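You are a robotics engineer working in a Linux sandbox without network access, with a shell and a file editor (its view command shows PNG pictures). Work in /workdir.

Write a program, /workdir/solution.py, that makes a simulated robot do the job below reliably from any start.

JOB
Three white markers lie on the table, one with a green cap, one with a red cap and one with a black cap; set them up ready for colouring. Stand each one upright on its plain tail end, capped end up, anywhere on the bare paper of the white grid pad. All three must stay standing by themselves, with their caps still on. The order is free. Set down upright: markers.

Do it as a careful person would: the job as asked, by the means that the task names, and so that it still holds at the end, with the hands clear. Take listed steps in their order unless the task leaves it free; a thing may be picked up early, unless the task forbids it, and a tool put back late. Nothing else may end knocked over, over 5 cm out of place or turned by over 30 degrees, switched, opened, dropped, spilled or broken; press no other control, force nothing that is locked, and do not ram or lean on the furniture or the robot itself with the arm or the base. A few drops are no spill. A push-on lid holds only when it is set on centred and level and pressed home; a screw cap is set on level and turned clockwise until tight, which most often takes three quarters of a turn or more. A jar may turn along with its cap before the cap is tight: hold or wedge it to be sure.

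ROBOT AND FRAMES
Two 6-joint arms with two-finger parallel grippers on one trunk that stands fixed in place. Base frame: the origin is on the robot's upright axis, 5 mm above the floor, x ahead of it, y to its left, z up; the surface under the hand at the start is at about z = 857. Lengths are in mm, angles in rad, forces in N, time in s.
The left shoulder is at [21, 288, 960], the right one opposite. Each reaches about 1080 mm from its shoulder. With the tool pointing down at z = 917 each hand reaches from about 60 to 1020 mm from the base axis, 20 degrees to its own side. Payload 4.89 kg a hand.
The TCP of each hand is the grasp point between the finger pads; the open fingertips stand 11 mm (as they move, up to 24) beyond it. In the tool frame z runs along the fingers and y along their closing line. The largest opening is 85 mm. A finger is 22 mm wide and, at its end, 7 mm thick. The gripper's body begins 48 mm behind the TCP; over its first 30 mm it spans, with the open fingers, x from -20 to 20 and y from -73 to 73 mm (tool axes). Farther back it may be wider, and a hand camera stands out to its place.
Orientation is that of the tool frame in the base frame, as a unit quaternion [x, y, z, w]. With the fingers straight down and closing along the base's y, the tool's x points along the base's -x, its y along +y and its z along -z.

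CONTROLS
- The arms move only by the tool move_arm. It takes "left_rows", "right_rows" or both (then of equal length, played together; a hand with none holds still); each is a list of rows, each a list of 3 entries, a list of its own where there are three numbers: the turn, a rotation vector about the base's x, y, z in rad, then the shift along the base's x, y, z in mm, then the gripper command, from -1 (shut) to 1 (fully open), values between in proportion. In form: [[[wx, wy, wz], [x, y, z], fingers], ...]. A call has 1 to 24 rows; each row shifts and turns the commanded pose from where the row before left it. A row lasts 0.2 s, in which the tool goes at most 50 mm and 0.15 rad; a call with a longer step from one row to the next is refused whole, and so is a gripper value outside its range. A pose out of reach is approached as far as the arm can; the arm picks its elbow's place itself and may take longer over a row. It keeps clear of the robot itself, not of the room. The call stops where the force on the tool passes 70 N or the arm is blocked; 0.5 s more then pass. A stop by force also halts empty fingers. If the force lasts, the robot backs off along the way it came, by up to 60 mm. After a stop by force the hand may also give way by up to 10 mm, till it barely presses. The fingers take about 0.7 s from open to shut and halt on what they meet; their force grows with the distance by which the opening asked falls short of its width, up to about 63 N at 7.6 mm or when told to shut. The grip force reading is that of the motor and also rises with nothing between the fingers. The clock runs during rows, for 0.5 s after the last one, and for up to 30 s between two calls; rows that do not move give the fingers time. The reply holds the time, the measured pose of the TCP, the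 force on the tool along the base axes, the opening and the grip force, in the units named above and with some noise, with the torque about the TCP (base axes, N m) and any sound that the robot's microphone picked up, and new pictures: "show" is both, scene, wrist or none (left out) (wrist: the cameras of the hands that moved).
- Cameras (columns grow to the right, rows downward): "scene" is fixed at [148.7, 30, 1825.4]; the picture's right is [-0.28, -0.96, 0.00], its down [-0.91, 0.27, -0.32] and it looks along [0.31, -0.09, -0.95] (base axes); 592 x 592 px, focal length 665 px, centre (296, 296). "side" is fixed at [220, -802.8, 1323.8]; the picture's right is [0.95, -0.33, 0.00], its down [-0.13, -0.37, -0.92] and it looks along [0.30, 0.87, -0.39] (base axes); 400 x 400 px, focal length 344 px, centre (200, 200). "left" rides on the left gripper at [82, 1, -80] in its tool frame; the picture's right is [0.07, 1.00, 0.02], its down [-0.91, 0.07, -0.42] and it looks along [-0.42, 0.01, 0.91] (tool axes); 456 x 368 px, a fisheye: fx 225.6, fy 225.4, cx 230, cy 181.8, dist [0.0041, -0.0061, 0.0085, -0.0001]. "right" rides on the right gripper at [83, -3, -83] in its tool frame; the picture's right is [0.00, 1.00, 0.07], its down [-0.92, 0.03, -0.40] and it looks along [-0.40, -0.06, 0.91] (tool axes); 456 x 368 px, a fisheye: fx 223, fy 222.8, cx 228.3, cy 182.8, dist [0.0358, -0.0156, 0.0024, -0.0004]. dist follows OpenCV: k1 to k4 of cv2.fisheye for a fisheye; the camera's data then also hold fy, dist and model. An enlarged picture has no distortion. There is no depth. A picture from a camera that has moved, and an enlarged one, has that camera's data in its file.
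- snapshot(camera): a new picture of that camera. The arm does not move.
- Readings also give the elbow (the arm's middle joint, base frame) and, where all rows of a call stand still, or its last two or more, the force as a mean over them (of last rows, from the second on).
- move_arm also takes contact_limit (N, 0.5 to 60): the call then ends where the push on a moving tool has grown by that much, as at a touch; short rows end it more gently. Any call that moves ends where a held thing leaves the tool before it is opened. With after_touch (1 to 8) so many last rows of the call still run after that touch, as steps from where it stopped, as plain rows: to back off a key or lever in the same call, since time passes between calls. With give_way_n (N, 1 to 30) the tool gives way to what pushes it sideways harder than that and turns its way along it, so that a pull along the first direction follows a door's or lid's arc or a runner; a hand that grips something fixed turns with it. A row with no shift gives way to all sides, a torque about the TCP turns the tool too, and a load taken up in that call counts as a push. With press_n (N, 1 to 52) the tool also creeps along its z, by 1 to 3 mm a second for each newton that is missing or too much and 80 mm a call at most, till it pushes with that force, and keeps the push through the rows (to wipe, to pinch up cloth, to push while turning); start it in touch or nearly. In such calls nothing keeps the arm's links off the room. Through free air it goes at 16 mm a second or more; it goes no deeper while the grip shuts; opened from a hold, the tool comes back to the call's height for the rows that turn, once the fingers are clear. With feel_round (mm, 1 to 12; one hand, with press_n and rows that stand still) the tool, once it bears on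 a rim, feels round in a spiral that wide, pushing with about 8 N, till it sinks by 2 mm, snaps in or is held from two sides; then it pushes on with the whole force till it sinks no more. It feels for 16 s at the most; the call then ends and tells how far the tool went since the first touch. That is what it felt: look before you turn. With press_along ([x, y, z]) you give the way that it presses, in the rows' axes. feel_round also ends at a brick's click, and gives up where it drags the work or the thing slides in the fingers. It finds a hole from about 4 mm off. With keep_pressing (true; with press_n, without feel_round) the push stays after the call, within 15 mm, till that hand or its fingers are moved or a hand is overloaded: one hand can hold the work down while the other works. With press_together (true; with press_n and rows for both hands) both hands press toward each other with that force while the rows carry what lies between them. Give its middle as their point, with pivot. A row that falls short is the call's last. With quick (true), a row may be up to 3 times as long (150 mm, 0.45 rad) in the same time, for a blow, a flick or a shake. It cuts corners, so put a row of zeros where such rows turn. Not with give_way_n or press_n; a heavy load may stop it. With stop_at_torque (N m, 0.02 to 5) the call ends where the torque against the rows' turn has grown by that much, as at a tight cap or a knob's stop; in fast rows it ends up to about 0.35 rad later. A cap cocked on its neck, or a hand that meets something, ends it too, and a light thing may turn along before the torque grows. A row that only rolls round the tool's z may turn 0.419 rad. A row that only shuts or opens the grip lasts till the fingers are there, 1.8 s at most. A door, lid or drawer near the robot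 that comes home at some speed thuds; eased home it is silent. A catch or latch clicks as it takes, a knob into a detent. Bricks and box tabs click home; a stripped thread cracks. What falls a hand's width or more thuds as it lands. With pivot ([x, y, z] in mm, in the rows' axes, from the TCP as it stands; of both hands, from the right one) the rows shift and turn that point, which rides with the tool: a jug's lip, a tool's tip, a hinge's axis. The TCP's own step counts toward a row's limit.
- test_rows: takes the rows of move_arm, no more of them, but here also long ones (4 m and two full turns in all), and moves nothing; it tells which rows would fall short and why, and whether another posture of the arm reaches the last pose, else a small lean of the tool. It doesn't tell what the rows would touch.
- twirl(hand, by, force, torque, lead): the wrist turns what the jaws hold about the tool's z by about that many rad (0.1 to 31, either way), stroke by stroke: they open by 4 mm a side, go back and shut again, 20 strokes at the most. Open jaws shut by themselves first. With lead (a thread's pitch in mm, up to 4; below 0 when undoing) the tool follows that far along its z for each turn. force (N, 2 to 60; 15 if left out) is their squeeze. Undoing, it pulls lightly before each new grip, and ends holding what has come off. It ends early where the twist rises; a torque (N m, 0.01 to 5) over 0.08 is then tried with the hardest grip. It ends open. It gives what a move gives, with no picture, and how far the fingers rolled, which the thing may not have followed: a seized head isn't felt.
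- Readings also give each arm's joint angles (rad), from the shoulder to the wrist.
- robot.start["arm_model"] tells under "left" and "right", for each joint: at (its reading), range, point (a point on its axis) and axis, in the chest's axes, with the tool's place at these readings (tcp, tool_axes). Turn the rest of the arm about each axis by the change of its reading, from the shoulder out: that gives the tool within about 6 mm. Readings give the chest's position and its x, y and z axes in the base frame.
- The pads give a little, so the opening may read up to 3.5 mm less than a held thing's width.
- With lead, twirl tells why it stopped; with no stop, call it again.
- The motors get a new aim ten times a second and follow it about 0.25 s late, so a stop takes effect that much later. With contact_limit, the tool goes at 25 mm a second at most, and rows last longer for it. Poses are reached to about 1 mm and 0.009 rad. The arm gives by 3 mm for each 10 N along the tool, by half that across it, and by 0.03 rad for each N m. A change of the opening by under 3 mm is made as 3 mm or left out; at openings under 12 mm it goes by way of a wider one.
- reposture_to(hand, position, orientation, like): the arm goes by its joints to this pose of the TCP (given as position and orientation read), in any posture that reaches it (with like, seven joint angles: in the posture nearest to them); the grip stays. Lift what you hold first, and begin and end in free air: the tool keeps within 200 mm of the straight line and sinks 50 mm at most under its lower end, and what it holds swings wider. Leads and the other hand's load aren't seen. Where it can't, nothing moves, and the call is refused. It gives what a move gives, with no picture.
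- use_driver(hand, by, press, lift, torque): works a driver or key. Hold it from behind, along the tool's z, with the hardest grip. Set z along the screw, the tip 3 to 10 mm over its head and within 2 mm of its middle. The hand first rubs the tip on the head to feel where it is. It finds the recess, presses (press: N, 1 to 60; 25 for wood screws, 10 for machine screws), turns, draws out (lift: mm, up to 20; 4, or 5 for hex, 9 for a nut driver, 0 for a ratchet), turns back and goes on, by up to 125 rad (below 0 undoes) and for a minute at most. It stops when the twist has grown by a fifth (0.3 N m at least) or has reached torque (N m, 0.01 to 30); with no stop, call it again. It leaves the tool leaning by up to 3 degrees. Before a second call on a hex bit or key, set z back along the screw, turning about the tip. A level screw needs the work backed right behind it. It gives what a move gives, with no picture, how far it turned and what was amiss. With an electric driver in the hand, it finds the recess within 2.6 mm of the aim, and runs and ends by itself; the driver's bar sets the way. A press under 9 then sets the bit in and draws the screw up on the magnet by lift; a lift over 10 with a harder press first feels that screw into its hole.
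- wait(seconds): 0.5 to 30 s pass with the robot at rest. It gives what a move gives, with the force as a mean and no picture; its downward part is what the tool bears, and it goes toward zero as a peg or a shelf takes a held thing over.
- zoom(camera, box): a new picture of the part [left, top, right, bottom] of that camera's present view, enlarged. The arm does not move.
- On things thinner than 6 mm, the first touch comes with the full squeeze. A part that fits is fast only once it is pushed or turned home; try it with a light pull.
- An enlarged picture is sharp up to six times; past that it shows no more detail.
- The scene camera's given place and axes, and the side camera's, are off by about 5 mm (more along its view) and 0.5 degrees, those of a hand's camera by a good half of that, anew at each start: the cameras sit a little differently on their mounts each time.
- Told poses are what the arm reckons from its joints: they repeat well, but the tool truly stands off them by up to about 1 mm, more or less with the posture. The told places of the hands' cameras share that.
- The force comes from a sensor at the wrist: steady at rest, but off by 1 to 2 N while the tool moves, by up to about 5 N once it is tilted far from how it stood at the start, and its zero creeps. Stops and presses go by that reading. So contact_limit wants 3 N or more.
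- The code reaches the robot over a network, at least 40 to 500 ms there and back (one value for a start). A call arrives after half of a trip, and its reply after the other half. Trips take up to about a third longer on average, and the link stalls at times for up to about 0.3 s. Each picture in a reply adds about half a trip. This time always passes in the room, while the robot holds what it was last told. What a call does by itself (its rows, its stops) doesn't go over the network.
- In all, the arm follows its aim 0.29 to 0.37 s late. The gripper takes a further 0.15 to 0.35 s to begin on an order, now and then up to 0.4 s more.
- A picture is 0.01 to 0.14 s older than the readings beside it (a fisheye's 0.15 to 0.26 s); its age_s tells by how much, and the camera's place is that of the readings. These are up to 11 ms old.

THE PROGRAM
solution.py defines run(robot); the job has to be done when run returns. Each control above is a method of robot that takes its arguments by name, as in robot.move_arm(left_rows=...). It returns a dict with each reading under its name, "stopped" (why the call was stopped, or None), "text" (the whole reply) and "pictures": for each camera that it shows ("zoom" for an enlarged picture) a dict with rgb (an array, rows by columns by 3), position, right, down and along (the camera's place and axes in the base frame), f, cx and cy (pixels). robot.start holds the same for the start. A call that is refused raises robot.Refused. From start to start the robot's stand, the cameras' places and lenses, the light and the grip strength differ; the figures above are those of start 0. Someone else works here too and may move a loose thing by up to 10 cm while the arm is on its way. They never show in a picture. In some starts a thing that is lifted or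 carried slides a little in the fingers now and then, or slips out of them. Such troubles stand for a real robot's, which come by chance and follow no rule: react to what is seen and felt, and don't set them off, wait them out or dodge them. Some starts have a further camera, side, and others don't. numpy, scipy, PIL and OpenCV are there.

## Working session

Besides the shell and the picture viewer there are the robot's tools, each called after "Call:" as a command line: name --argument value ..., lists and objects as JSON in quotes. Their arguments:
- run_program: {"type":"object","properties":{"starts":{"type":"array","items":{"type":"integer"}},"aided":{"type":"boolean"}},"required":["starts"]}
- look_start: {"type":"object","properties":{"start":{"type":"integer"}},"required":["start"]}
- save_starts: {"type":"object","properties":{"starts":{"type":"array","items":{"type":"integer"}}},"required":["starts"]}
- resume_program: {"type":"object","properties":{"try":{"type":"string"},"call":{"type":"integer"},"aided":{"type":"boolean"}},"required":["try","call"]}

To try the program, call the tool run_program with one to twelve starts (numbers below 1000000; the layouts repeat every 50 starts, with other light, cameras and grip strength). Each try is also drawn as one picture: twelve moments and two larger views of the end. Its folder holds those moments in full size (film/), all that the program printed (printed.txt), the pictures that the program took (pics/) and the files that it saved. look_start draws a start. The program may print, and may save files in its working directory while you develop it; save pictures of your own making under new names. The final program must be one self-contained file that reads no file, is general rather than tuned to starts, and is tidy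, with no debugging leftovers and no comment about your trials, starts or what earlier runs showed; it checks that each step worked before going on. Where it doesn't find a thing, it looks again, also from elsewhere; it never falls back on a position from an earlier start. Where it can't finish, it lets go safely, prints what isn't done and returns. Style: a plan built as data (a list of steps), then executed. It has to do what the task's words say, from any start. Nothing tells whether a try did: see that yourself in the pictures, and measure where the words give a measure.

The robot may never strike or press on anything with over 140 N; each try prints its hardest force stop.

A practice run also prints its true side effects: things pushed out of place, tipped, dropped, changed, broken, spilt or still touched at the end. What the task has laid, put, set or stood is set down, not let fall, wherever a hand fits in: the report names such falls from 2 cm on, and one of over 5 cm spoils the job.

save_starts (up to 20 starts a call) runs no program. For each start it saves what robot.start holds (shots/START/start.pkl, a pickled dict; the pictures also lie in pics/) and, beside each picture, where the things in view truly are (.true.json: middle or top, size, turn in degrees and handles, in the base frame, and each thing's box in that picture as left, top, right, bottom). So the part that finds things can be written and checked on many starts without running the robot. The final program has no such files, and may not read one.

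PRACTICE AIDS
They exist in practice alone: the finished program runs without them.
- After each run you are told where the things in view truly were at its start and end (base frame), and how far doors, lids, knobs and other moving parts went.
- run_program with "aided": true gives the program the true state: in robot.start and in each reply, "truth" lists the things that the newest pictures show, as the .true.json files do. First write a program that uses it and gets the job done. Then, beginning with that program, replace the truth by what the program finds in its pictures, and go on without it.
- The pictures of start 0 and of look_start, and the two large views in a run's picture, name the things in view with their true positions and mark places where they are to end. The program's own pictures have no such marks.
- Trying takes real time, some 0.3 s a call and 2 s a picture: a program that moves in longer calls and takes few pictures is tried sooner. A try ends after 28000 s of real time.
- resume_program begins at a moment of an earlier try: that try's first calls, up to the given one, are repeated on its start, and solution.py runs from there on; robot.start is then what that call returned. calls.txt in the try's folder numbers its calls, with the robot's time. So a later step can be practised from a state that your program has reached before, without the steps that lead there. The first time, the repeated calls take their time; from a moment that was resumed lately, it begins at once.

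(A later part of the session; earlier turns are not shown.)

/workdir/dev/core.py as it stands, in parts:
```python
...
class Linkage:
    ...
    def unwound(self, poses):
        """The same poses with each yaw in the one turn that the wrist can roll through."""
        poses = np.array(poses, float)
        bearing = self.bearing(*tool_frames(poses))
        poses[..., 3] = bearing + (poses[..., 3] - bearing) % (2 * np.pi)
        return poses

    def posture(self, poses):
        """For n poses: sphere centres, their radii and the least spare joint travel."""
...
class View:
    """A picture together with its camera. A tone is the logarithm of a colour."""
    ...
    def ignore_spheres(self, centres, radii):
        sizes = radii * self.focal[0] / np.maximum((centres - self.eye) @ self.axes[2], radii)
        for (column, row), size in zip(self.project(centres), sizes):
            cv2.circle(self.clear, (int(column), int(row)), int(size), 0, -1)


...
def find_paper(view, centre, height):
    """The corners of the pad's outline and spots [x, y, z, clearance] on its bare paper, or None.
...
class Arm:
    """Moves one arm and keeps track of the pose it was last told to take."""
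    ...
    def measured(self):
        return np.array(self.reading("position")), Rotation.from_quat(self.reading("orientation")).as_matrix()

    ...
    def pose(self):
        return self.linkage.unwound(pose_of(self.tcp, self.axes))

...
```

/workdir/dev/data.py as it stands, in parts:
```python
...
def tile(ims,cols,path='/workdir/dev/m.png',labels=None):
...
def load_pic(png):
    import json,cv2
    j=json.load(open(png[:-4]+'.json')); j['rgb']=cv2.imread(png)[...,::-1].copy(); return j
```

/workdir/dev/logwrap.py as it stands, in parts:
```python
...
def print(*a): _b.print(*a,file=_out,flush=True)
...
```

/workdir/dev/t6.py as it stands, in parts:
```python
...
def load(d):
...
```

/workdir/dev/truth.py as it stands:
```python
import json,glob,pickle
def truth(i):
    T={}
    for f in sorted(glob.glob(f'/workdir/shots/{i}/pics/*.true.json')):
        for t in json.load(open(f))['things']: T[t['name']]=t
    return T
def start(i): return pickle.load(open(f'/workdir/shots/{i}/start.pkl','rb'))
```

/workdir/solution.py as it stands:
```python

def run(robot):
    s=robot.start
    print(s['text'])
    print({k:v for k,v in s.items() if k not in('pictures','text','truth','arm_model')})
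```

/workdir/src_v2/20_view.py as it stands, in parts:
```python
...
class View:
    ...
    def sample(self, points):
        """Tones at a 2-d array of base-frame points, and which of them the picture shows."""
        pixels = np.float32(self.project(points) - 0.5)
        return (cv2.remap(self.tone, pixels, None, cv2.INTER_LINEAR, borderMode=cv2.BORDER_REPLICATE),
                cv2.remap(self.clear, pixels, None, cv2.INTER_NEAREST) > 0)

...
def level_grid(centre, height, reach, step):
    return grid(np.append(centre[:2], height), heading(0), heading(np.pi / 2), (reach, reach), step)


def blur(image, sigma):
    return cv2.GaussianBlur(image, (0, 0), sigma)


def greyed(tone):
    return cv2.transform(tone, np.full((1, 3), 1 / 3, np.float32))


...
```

Call:
resume_program --try "020_start8811" --call 70

```text
start 8811: the program ran to its end; ended at 140 s after 0 calls; force stops 0; side effects: none; picture: runs/025_start8811/film.png
truly, at the start (base frame, mm): green marker middle [493.0, -142.0, 820.0], turned 90.0 degrees; grid paper pad middle [757.0, 40.0, 817.0], turned -86.0 degrees; red marker middle [474.0, 139.0, 820.0], turned 94.0 degrees; black marker middle [479.0, -20.0, 820.0], turned 85.0 degrees; green marker cap middle [553.0, -145.0, 820.0], turned 94.0 degrees; tumbler middle [560.0, -373.0, 862.0], turned -172.0 degrees; red marker cap middle [534.0, 140.0, 820.0], turned 98.0 degrees; black marker cap middle [539.0, -29.0, 820.0], turned 88.0 degrees; round greeting stamp middle [727.0, -414.0, 820.0], turned 94.0 degrees; stamp positioner lid middle [725.0, -430.0, 825.0], turned to -0.0 degrees (shut 0.0, open 174.0); stamp positioner middle [733.0, -430.0, 818.0], turned -86.0 degrees; tea stamp case sleeve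 middle [828.0, 196.0, 834.0], turned to -0.0 degrees (shut 0.0, open 5.0); tea stamp case lid middle [828.0, 191.0, 832.0], turned to -0.0 degrees (shut 0.0, open 90.0); tea stamp case middle [828.0, 195.0, 823.0], turned -86.0 degrees; tea stamp case spine middle [822.0, 266.0, 827.0], turned to -0.0 degrees (shut 0.0, open 90.0); month stamp case spine middle [847.0, -50.0, 827.0], turned to -0.0 degrees (shut 0.0, open 90.0)
truly, at the end (base frame, mm): green marker middle [493.0, -142.0, 820.0], turned 90.0 degrees; grid paper pad middle [757.0, 40.0, 817.0], turned -86.0 degrees; red marker middle [620.0, 398.0, 887.0], turned 30.0 degrees; black marker middle [479.0, -20.0, 820.0], turned 85.0 degrees; red marker cap middle [620.0, 398.0, 947.0], turned 30.0 degrees; garden stamp case middle [679.0, 448.0, 819.0], turned -84.0 degrees; tea stamp case spine middle [822.0, 266.0, 827.0], turned to -0.0 degrees (shut 0.0, open 90.0); desk mat middle [796.0, 538.0, 814.0], turned -86.0 degrees; best-wishes stamp middle [906.0, 478.0, 817.0], turned -88.0 degrees; daisy stamp sheet middle [908.0, 478.0, 815.0], turned -88.0 degrees; garden stamp case spine middle [671.0, 528.0, 816.0], turned to 90.0 degrees (shut 0.0, open 90.0); tea stamp case sleeve middle [828.0, 196.0, 834.0], turned to -0.0 degrees (shut 0.0, open 5.0); tea stamp case lid middle [828.0, 191.0, 832.0], turned to -0.0 degrees (shut 0.0, open 90.0); tea stamp case middle [828.0, 195.0, 823.0], turned -86.0 degrees; fern stamp middle [850.0, 586.0, 817.0], turned -82.0 degrees; tumbler middle [560.0, -373.0, 862.0], turned -172.0 degrees
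truly, parts that move: stamp positioner lid turns from 0 (shut) to 174 (open) degrees: -0 at the start, -0 to -0 on the way, -0 at the end; tea stamp case sleeve turns from 0 (shut) to 5 (open) degrees: -0 at the start, -0 to -0 on the way, -0 at the end; tea stamp case lid turns from 0 (shut) to 90 (open) degrees: -0 at the start, -0 to -0 on the way, -0 at the end; tea stamp case spine turns from 0 (shut) to 90 (open) degrees: -0 at the start, -0 to -0 on the way, -0 at the end; month stamp case spine turns from 0 (shut) to 90 (open) degrees: -0 at the start, -0 to -0 on the way, -0 at the end; red ink pad lid turns from 0 (shut) to 118 (open) degrees: -0 at the start, -0 to -0 on the way, -0 at the end; garden stamp case spine turns from 0 (shut) to 90 (open) degrees: 90 at the start, 90 to 90 on the way, 90 at the end; garden stamp case sleeve turns from 0 (shut) to 5 (open) degrees: -0 at the start, -0 to -0 on the way, -0 at the end
time: 139.5
left_position: [771.0, 391.6, 1014.2]
left_orientation: [-0.039, 0.954, -0.014, -0.298]
left_ft_force: [1.3, -0.8, 0.9]
left_torque: [0.11, 0.1, -0.11]
left_opening: 36.4
left_gripper_force: 0.0
left_joint angles: [-0.14, 1.173, 0.0, 0.019, 0.586, 1.6, -0.049]
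left_elbow: [449.2, 467.0, 1124.9]
left hand out of reach, approached as far as the arm can: row 1 (row 1: joint 3 at its end (1 is at the shoulder); short by 13.0 mm and 0.0 rad)
right_position: [453.5, -419.6, 1113.3]
right_orientation: [0.001, 1.0, 0.0, 0.001]
right_ft_force: [-0.2, 0.2, -0.1]
right_torque: [-0.02, -0.02, 0.0]
right_opening: 36.4
right_gripper_force: 0.0
right_joint angles: [-0.347, -0.291, 0.0, 1.894, 1.604, 1.571, -0.346]
right_elbow: [-53.0, -372.0, 1367.0]
left joints allow a turn about the tool's z of: [2.967, -2.967]
chest position: [-0.1, 0.0, 959.9]
chest axes: [[1.0, 0.0, 0.0001], [0.0, 1.0, 0.0], [-0.0001, 0.0, 1.0]]
{'stopped': None, 'time': 139.5, 'left_position': [771.0, 391.6, 1014.2], 'left_orientation': [-0.039, 0.954, -0.014, -0.298], 'left_ft_force': [1.3, -0.8, 0.9], 'left_torque': [0.11, 0.1, -0.11], 'left_opening': 36.4, 'left_gripper_force': 0.0, 'left_joint angles': [-0.14, 1.173, 0.0, 0.019, 0.586, 1.6, -0.049], 'left_elbow': [449.2, 467.0, 1124.9], 'left hand out of reach, approached as far as the arm can': 'row 1 (row 1: joint 3 at its end (1 is at the shoulder); short by 13.0 mm and 0.0 rad)', 'right_position': [453.5, -419.6, 1113.3], 'right_orientation': [0.001, 1.0, 0.0, 0.001], 'right_ft_force': [-0.2, 0.2, -0.1], 'right_torque': [-0.02, -0.02, 0.0], 'right_opening': 36.4, 'right_gripper_force': 0.0, 'right_joint angles': [-0.347, -0.291, 0.0, 1.894, 1.604, 1.571, -0.346], 'right_elbow': [-53.0, -372.0, 1367.0], "left joints allow a turn about the tool's z of": [2.967, -2.967], 'chest position': [-0.1, 0.0, 959.9], 'chest axes': [[1.0, 0.0, 0.0001], [0.0, 1.0, 0.0], [-0.0001, 0.0, 1.0]]}
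```

```bash
cd /workdir && cat src/*.py > solution.py && cp solution.py dev/core.py && cd dev && python - <<'EOF'
from truth import *
T=truth(10000)
for k,t in T.items(): print(k,{a:b for a,b in t.items() if a!='name'})
EOF
ls ../shots | wc -l; nproc
```

```text
green marker {'centre': [396.0, -25.0, 864.0], 'size': [15.0, 16.0, 139.0], 'yaw': -94.0, 'tilt': 90, 'foot_top_z': [857.0, 872.0], 'box': [146, 237, 191, 250]}
grid paper pad {'centre': [674.0, -42.0, 862.0], 'size': [453.0, 292.0, 5.0], 'yaw': -96.0, 'tilt': 0, 'foot_top_z': [859.0, 864.0], 'box': [183, 199, 360, 282]}
red marker {'centre': [376.0, -178.0, 864.0], 'size': [15.0, 16.0, 139.0], 'yaw': -87.0, 'tilt': 90, 'foot_top_z': [857.0, 872.0], 'box': [161, 267, 211, 287]}
black marker {'centre': [420.0, 104.0, 864.0], 'size': [15.0, 16.0, 139.0], 'yaw': 101.0, 'tilt': 90, 'foot_top_z': [857.0, 872.0], 'box': [131, 216, 170, 231]}
black marker cap {'centre': [480.0, 112.0, 864.0], 'size': [14.0, 14.0, 31.0], 'yaw': 103.0, 'tilt': 90, 'foot_top_z': [857.0, 871.0], 'box': [168, 214, 179, 221]}
round greeting stamp {'centre': [565.0, -485.0, 865.0], 'size': [49.0, 49.0, 3.0], 'yaw': 84.0, 'tilt': 180, 'foot_top_z': [863.0, 866.0], 'box': [346, 334, 378, 356]}
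tea stamp case sleeve {'centre': [770.0, 100.0, 879.0], 'handles': [[867.0, 91.0, 879.0]], 'moves': 'turns', 'axis': [-0.1, -1.0, 0.0], 'pivot': [673.0, 110.0, 879.0], 'now': -0.0, 'shut_open': [0.0, 5.0], 'box': [223, 188, 293, 210]}
tea stamp case lid {'centre': [769.0, 95.0, 877.0], 'handles': [[763.0, 31.0, 877.0]], 'moves': 'turns', 'axis': [-1.0, 0.1, 0.0], 'pivot': [777.0, 171.0, 880.0], 'now': -0.0, 'shut_open': [0.0, 90.0], 'box': [221, 190, 295, 213]}
tea stamp case spine {'centre': [777.0, 170.0, 872.0], 'moves': 'turns', 'axis': [-1.0, 0.1, 0.0], 'pivot': [777.0, 171.0, 864.0], 'now': -0.0, 'shut_open': [0.0, 90.0]}
month stamp case spine {'centre': [746.0, -146.0, 872.0], 'moves': 'turns', 'axis': [-0.69, 0.73, 0.0], 'pivot': [745.0, -147.0, 880.0], 'now': -0.0, 'shut_open': [0.0, 90.0], 'box': [267, 225, 346, 243]}
stamp positioner lid {'centre': [560.0, -500.0, 869.0], 'handles': [[495.0, -493.0, 883.0]], 'moves': 'turns', 'axis': [0.1, 1.0, 0.0], 'pivot': [652.0, -509.0, 864.0], 'now': -0.0, 'shut_open': [0.0, 174.0], 'box': [293, 304, 400, 400]}
tea stamp case {'centre': [770.0, 99.0, 868.0], 'size': [139.0, 199.0, 8.0], 'yaw': -96.0, 'tilt': 0, 'foot_top_z': [864.0, 872.0], 'box': [222, 198, 296, 215]}
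stamp positioner {'centre': [568.0, -501.0, 863.0], 'size': [168.0, 177.0, 12.0], 'yaw': -96.0, 'tilt': 0, 'foot_top_z': [857.0, 869.0], 'box': [295, 309, 400, 400]}
garden stamp case {'centre': [667.0, 374.0, 863.0], 'size': [139.0, 199.0, 8.0], 'yaw': -94.0, 'tilt': 0, 'foot_top_z': [859.0, 867.0], 'box': [162, 174, 224, 193]}
red marker cap {'centre': [316.0, -178.0, 864.0], 'size': [14.0, 14.0, 31.0], 'yaw': -85.0, 'tilt': 90, 'foot_top_z': [857.0, 871.0], 'box': [146, 280, 163, 290]}
green marker cap {'centre': [337.0, -18.0, 864.0], 'size': [14.0, 14.0, 31.0], 'yaw': -92.0, 'tilt': 90, 'foot_top_z': [857.0, 871.0], 'box': [133, 244, 147, 252]}
120
2
```

Call:
save_starts --starts '[7015,7117,7219,7323,7424,7529,7631,7736,40,41,8116,8221,8325,8433,8537,8639,8704,8811,8927,9030]'

```text
shots/7015: start.pkl, pics/000_scene.true.json, pics/000_right.true.json, pics/000_left.true.json, pics/000_side.true.json
shots/7117: start.pkl, pics/000_scene.true.json, pics/000_right.true.json, pics/000_left.true.json, pics/000_side.true.json
shots/7219: start.pkl, pics/000_scene.true.json, pics/000_right.true.json, pics/000_left.true.json, pics/000_side.true.json
shots/7323: start.pkl, pics/000_scene.true.json, pics/000_right.true.json, pics/000_left.true.json, pics/000_side.true.json
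shots/7424: start.pkl, pics/000_scene.true.json, pics/000_right.true.json, pics/000_left.true.json, pics/000_side.true.json
shots/7529: start.pkl, pics/000_scene.true.json, pics/000_right.true.json, pics/000_left.true.json, pics/000_side.true.json
shots/7631: start.pkl, pics/000_scene.true.json, pics/000_right.true.json, pics/000_left.true.json, pics/000_side.true.json
shots/7736: start.pkl, pics/000_scene.true.json, pics/000_right.true.json, pics/000_left.true.json, pics/000_side.true.json
shots/40: start.pkl, pics/000_scene.true.json, pics/000_right.true.json, pics/000_left.true.json, pics/000_side.true.json
shots/41: start.pkl, pics/000_scene.true.json, pics/000_right.true.json, pics/000_left.true.json, pics/000_side.true.json
shots/8116: start.pkl, pics/000_scene.true.json, pics/000_right.true.json, pics/000_left.true.json, pics/000_side.true.json
shots/8221: start.pkl, pics/000_scene.true.json, pics/000_right.true.json, pics/000_left.true.json, pics/000_side.true.json
shots/8325: start.pkl, pics/000_scene.true.json, pics/000_right.true.json, pics/000_left.true.json, pics/000_side.true.json
shots/8433: start.pkl, pics/000_scene.true.json, pics/000_right.true.json, pics/000_left.true.json, pics/000_side.true.json
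shots/8537: start.pkl, pics/000_scene.true.json, pics/000_right.true.json, pics/000_left.true.json, pics/000_side.true.json
shots/8639: start.pkl, pics/000_scene.true.json, pics/000_right.true.json, pics/000_left.true.json, pics/000_side.true.json
shots/8704: start.pkl, pics/000_scene.true.json, pics/000_right.true.json, pics/000_left.true.json, pics/000_side.true.json
shots/8811: start.pkl, pics/000_scene.true.json, pics/000_right.true.json, pics/000_left.true.json, pics/000_side.true.json
shots/8927: start.pkl, pics/000_scene.true.json, pics/000_right.true.json, pics/000_left.true.json, pics/000_side.true.json
shots/9030: start.pkl, pics/000_scene.true.json, pics/000_right.true.json, pics/000_left.true.json, pics/000_side.true.json
```

```bash
cd /workdir/dev && cat > padset.py <<'EOF'
"""builds padset.pkl: (name, kind, picture, spheres, truth, middle)"""
import pickle,glob,os,numpy as np
from core import *
from data import *; from truth import *
class Fake:
    def __init__(s,st): s.start=st
def spheres(st,rep):
    out=[]
    for side in('left','right'):
        a=Arm(Fake(st),side); a.reply=rep; a.tcp,a.axes=a.measured()
        c,r,_=a.linkage.posture(a.pose[None]); out.append((c[0],r))
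    return out
def mid(st): return (np.array(st['left_position'])+st['right_position'])/2
S=[]
for d in sorted(map(int,os.listdir('../shots'))):
    st=start(d); T=truth(d)
    if 'grid paper pad' not in T: print('no pad',d); continue
    S.append((f's{d}','start',st['pictures']['scene'],spheres(st,st),T,mid(st)))
for d in sorted(glob.glob('../runs/0*')):
    n=d.split('/')[-1]
    if n<'007': continue
    if os.path.exists(d+'/log.pkl'):
        log=pickle.load(open(d+'/log.pkl','rb')); st=log[0][2]; T={}; last=st
        if 'arm_model' not in st or 'left' not in st['pictures']: continue
        P={t['name']:t for _,_,r in log for t in r.get('truth') or []}
        if 'grid paper pad' not in P: continue
        for k,(nm,kw,r) in enumerate(log):
            for t in r.get('truth') or []: T[t['name']]=t
            if 'left_position' in r: last=r
            if nm=='snapshot' and 'survey' in kw.get('_stack',['survey' if k>8 and kw['camera']=='scene' else '']):
                cam=kw['camera']
                S.append((f'{n}:{k}','scene' if cam=='scene' else 'hand',r['pictures'][cam],spheres(st,last) if cam=='scene' else [],{**P,**T},mid(st)))
    else:
        s=int(n.split('start')[1])
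        if not os.path.exists(f'../shots/{s}') or n[:3] not in('016','020'): continue
        st=start(s);T=truth(s)
        tz=T['grid paper pad']['foot_top_z'][0]-2
        for f in sorted(glob.glob(d+'/pics/*_scene.png'))[2:]:
            sp=[]
            for side in('left','right'):
                a=Arm(Fake(st),side); p=a.linkage.unwound([a.linkage.base[0]+400,a.linkage.base[1],tz+280,np.pi,0]); c,r,_=a.linkage.posture(p[None]); sp.append((c[0],r))
            S.append((f'{n}:{f[-13:-10]}','scene',load_pic(f),sp,T,mid(st)))
        if s==8811:
            for f in('015_left','020_right'): S.append((f'{n}:{f}','hand',load_pic(d+f'/pics/{f}.png'),[],T,mid(st)))
pickle.dump(S,open('padset.pkl','wb'))
print(Counter(s[1] for s in S))
EOF
python padset.py
cat > padtest.py <<'EOF'
import pickle,sys,numpy as np
from multiprocessing import Pool
from core import *
S=pickle.load(open('padset.pkl','rb'))
def view(s):
    v=View(s[2])
    for c,r in s[3]: v.ignore_spheres(c,r)
    return v
def depth(t,p):
    a=np.radians(t['yaw']); d=p[...,:2]-t['centre'][:2]
    u=d@[np.cos(a),np.sin(a)]; w=d@[-np.sin(a),np.cos(a)]
    return np.minimum(t['size'][0]/2-abs(u),t['size'][1]/2-abs(w))
def judge(T,r):
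    if r is None: return 'none',0,0
    sp=r[1]; d=depth(T['grid paper pad'],sp)
    for k in('tea stamp case','month stamp case'):
        if k in T: d=np.minimum(d,-depth(T[k],sp))
    return ('ok' if d.min()>12 else 'some' if (d>12).mean()>.5 else 'WRONG'),len(sp),round(float(d.min()))
def one(i):
    s=S[i]; T=s[4]
    return judge(T,find_paper(view(s),s[5],T['grid paper pad']['foot_top_z'][1]))
if __name__=='__main__':
    cv2.setNumThreads(1)
    with Pool(2) as p: R=p.map(one,range(len(S)))
    print(sorted(Counter((s[1],r[0]) for s,r in zip(S,R)).items()))
    print([(s[0],s[1],*r) for s,r in zip(S,R) if r[0] not in('ok','none')])
    print('none',[s[0] for s,r in zip(S,R) if r[0]=='none' and s[1]!='start'])
EOF
time python padtest.py
```

```text
Counter({'scene': 457, 'start': 140, 'hand': 18})
[(('hand', 'WRONG'), 2), (('hand', 'none'), 3), (('hand', 'ok'), 12), (('hand', 'some'), 1), (('scene', 'none'), 3), (('scene', 'ok'), 427), (('scene', 'some'), 27), (('start', 'none'), 1), (('start', 'ok'), 136), (('start', 'some'), 3)]
[('s14', 'start', 'some', 112, 12), ('s7736', 'start', 'some', 157, 5), ('s13732', 'start', 'some', 132, 5), ('007_start26:10', 'scene', 'some', 136, 4), ('008_start32:10', 'scene', 'some', 125, 2), ('008_start32:24', 'scene', 'some', 124, 2), ('008_start32:46', 'scene', 'some', 83, 2), ('008_start32:61', 'scene', 'some', 70, 2), ('010_start1063:10', 'scene', 'some', 164, 8), ('010_start1063:30', 'scene', 'some', 117, 8), ('010_start1063:51', 'scene', 'some', 99, 8), ('010_start706:10', 'scene', 'some', 141, 8), ('011_start1165:33', 'scene', 'some', 82, 4), ('011_start1165:50', 'scene', 'some', 83, 4), ('011_start1420:10', 'scene', 'some', 206, -8), ('011_start1420:27', 'scene', 'some', 205, -8), ('013_start1577:34', 'scene', 'some', 143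, 6), ('013_start1577:56', 'scene', 'some', 113, 6), ('013_start1577:78', 'scene', 'some', 97, 6), ('013_start1634:59', 'scene', 'some', 133, 11), ('013_start1634:78', 'scene', 'some', 118, 11), ('013_start1634:98', 'scene', 'some', 77, 11), ('013_start1634:122', 'scene', 'some', 81, 11), ('015_start1718:93', 'hand', 'WRONG', 86, -317), ('015_start1777:21', 'hand', 'some', 177, 7), ('016_start7736:011', 'scene', 'some', 187, 2), ('016_start7736:043', 'scene', 'some', 149, 2), ('016_start7736:069', 'scene', 'some', 127, 2), ('016_start7736:095', 'scene', 'some', 96, 2), ('018_start1420:10', 'scene', 'some', 206, -8), ('019_start1420:10', 'scene', 'some', 205, -8), ('019_start32:10', 'scene', 'some', 125, 2), ('020_start8811:020_right', 'hand', 'WRONG', 61, -248)]
none ['015_start1777:13', '015_start1777:17', '020_start8811:011', '020_start8811:053', '020_start8811:068', '020_start8811:015_left']
real	2m27.632s
user	4m31.095s
sys	0m9.309s
```

```bash
cd /workdir/dev && cat > padstat.py <<'EOF'
from padtest import *
import matplotlib; matplotlib.use('Agg'); import matplotlib.pyplot as plt
EOF
python -c "import matplotlib" 2>&1; cat > padstat.py <<'EOF'
from padtest import *
rows=[];seen_names=set()
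for s in S:
    key=s[0].split('start')[-1].split(':')[0].lstrip('s')+s[1]
    if s[1]!='hand' and key in seen_names: continue
    seen_names.add(key)
    T=s[4]; P=T['grid paper pad']; v=view(s)
    pts=level_grid(np.array(P['centre']),P['foot_top_z'][1],600,4); tone,seen=v.sample(pts)
    d=depth(P,pts); case=np.zeros_like(seen)
    for k in('tea stamp case','month stamp case'):
        if k in T: case|=depth(T[k],pts)>-25
    def med(m): 
        m=m&seen&~case
        return np.median(tone[m],0) if m.sum()>20 else np.full(3,np.nan)
    pad=med(d>20); mat=med((d<-15)&(d>-40)&(pts[...,0]>P['centre'][0]-80))
    tb=med((np.abs(pts[...,0]-P['centre'][0]+260)<40)&(np.abs(pts[...,1]-P['centre'][1])<200))
    bl=med(depth(T['desk mat'],pts)>15) if 'desk mat' in T else np.full(3,np.nan)
    gc=med(depth(T['garden stamp case'],pts)>15) if 'garden stamp case' in T else np.full(3,np.nan)
    rows.append((s[0],pad,mat,tb,bl,gc))
pickle.dump(rows,open('padstat.pkl','wb'))
A=np.array([r[1:] for r in rows])
def st(n,x): print(n.ljust(26),np.round(np.nanpercentile(x,[0,2,10,50,90,98,100]),2))
for nm,X in (('pad',A[:,0]),('mat',A[:,1]),('mat-pad',A[:,1]-A[:,0]),('table-pad',A[:,2]-A[:,0]),('mat-table',A[:,1]-A[:,2]),('table-garden',A[:,2]-A[:,4]),('blue-pad',A[:,3]-A[:,0])):
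    st(nm+' g',X[:,1]); st(nm+' g-b',X[:,1]-X[:,2]); st(nm+' g-r',X[:,1]-X[:,0]); st(nm+' green',X[:,1]-(X[:,0]+X[:,2])/2)
print(len(rows))
EOF
python padstat.py
```

```text
Traceback (most recent call last):
  File "<string>", line 1, in <module>
    import matplotlib
ModuleNotFoundError: No module named 'matplotlib'
pad g                      [4.07 4.7  4.77 4.97 5.14 5.3  5.37]
pad g-b                    [-0.15 -0.11 -0.06  0.02  0.09  0.13  0.16]
pad g-r                    [-0.21 -0.12 -0.08 -0.    0.06  0.08  0.14]
pad green                  [-0.08 -0.07 -0.05  0.    0.05  0.08  0.09]
mat g                      [3.79 4.29 4.37 4.57 4.76 4.91 5.06]
mat g-b                    [0.01 0.15 0.21 0.3  0.39 0.43 0.5 ]
mat g-r                    [-0.23 -0.14 -0.09 -0.01  0.06  0.09  0.14]
mat green                  [0.01 0.04 0.08 0.14 0.2  0.23 0.28]
mat-pad g                  [-0.62 -0.52 -0.45 -0.37 -0.32 -0.29 -0.13]
mat-pad g-b                [-0.03  0.21  0.23  0.28  0.33  0.36  0.43]
mat-pad g-r                [-0.11 -0.04 -0.03 -0.    0.02  0.04  0.08]
mat-pad green              [-0.01  0.1   0.11  0.14  0.17  0.18  0.22]
table-pad g                [-1.15 -1.1  -1.05 -0.93 -0.74 -0.64  0.01]
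table-pad g-b              [-0.    0.02  0.03  0.06  0.09  0.11  0.13]
table-pad g-r              [-0.15 -0.11 -0.09 -0.06 -0.04 -0.03 -0.02]
table-pad green            [-0.03 -0.02 -0.01 -0.    0.01  0.02  0.04]
mat-table g                [-0.28  0.17  0.35  0.55  0.69  0.77  0.85]
mat-table g-b              [-0.09  0.13  0.17  0.22  0.27  0.31  0.35]
mat-table g-r              [-0.01  0.02  0.03  0.06  0.08  0.11  0.14]
mat-table green            [-0.02  0.1   0.11  0.14  0.17  0.18  0.2 ]
table-garden g             [-1.06 -0.98 -0.8  -0.65 -0.47 -0.37 -0.26]
table-garden g-b           [0.05 0.06 0.07 0.12 0.17 0.19 0.24]
table-garden g-r           [-0.23 -0.22 -0.19 -0.15 -0.12 -0.1  -0.07]
table-garden green         [-0.06 -0.05 -0.04 -0.01  0.01  0.03  0.04]
blue-pad g                 [-0.42 -0.41 -0.38 -0.29 -0.18 -0.15 -0.01]
blue-pad g-b               [-0.13 -0.1  -0.09 -0.06 -0.04 -0.03 -0.02]
blue-pad g-r               [0.06 0.06 0.07 0.09 0.11 0.12 0.14]
blue-pad green             [-0.02 -0.01 -0.    0.02  0.03  0.04  0.04]
220
```

```bash
cd /workdir/dev && cat > padview.py <<'EOF'
from padtest import *
from data import tile
ims=[];labs=[]
for nm in sys.argv[1:]:
    s=next(s for s in S if s[0]==nm); T=s[4]; P=T['grid paper pad']; v=view(s)
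    pts=level_grid(s[5],P['foot_top_z'][1],560,3); tone,seen=v.sample(pts); tone=blur(tone,1)
    ref=np.median(tone[(depth(P,pts)>20)&seen],0); t=tone-ref
    gr=t[...,1]-(t[...,0]+t[...,2])/2; gb=t[...,1]-t[...,2]
    rgb=(np.exp(tone)-8)*seen[...,None]*1.3
    r=find_paper(v,s[5],P['foot_top_z'][1])
    rgb=np.ascontiguousarray(np.clip(rgb,0,255).astype(np.uint8))
    px=lambda p:tuple(int(x) for x in ((p[:2]-pts[0,0,:2])/3)[::-1])
    if r:
        cv2.polylines(rgb,[np.array([px(p) for p in r[0]])],True,(255,0,255),1)
        for p in r[1]: cv2.circle(rgb,px(p),1,(0,160,0) if p[3]>55 else (255,0,0),-1)
    ims+=[rgb,(128+gr*800)*seen,(128+gb*400)*seen]; labs+=[nm,'green','g-b']
tile(ims,3,labels=labs)
EOF
python padview.py 020_start8811:011 020_start8811:020_right 015_start1777:13
```

```text
(no output)
```

View /workdir/dev/m.png

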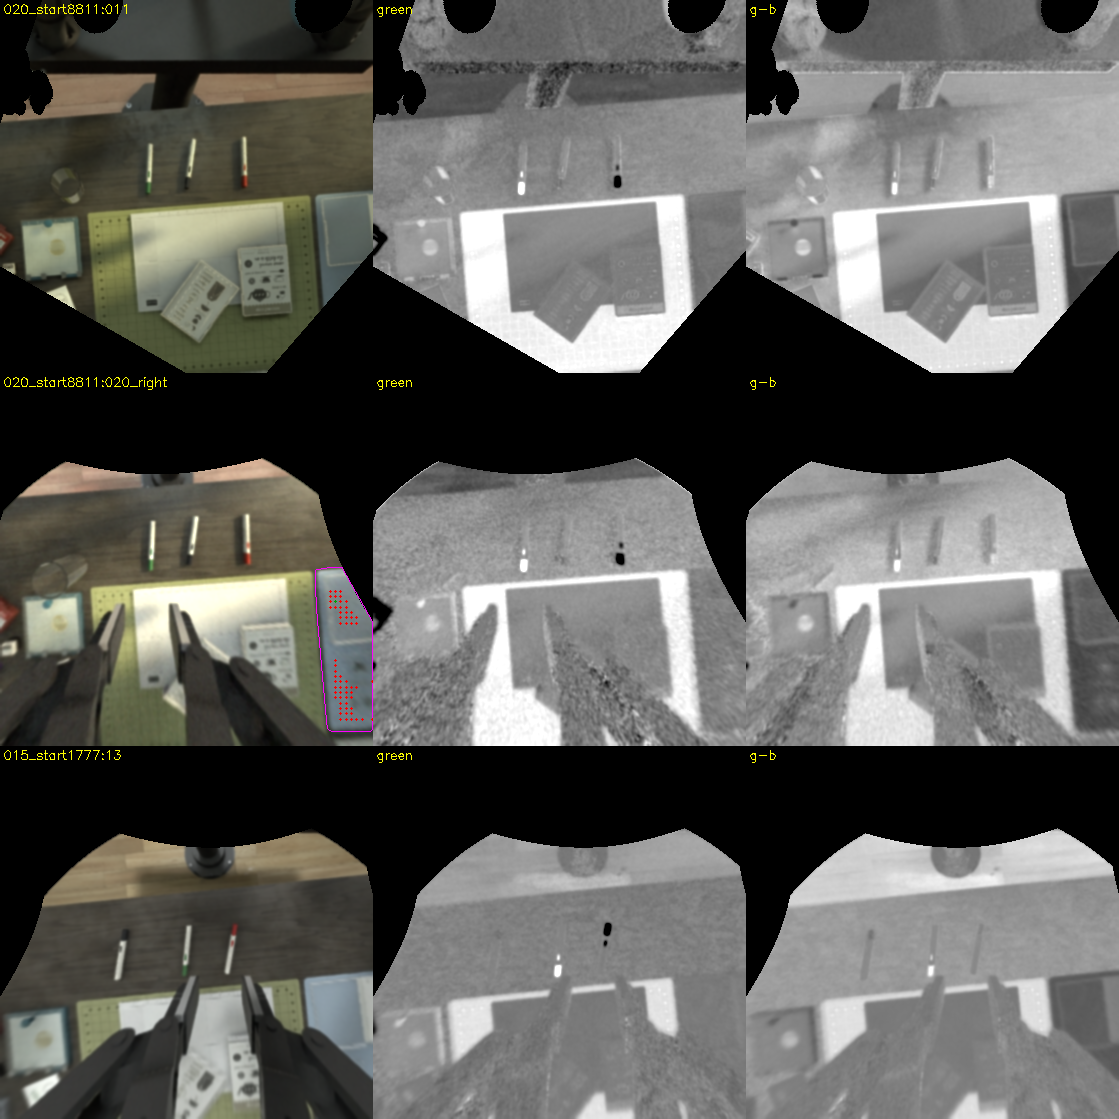

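```bash
cd /workdir/dev && cat sub.py && python - <<'EOF'
from padtest import *
from data import tile
ims=[];labs=[]
for nm in ['020_start8811:011','011_start1420:10','016_start7736:011','008_start32:10']:
    s=next(s for s in S if s[0]==nm); T=s[4]; P=T['grid paper pad']; v=view(s)
    pts=level_grid(np.array(P['centre']),P['foot_top_z'][1],290,2); tone,seen=v.sample(pts)
    edges = blur(np.hypot(*np.gradient(blur(greyed(tone), 1.5))), 2.0)
    rgb=np.ascontiguousarray(np.clip((np.exp(tone)-8)*1.3,0,255).astype(np.uint8))
    r=find_paper(v,s[5],P['foot_top_z'][1])
    px=lambda p:tuple(int(x) for x in ((p[:2]-pts[0,0,:2])/2)[::-1])
    raw=rgb.copy()
    if r:
        cv2.polylines(rgb,[np.array([px(p) for p in r[0]])],True,(255,0,255),1)
        for p in r[1]: cv2.circle(rgb,px(p),1,(0,160,0) if p[3]>55 else (255,0,0),-1)
    e=np.dstack([edges*4000]*3); e[edges>FAINT_EDGE]*= [1,1,0]; e[edges>BOLD_EDGE]=[255,0,0]
    ims+=[raw,rgb,e];labs+=[nm,'','']
tile(ims,3,labels=labs)
EOF
```

```text
def sub(p,*pairs):
    p='/workdir/src/'+p
    s=open(p).read()
    for a,b in pairs:
        assert s.count(a)==1,(p,a,s.count(a))
        s=s.replace(a,b)
    open(p,'w').write(s)
```

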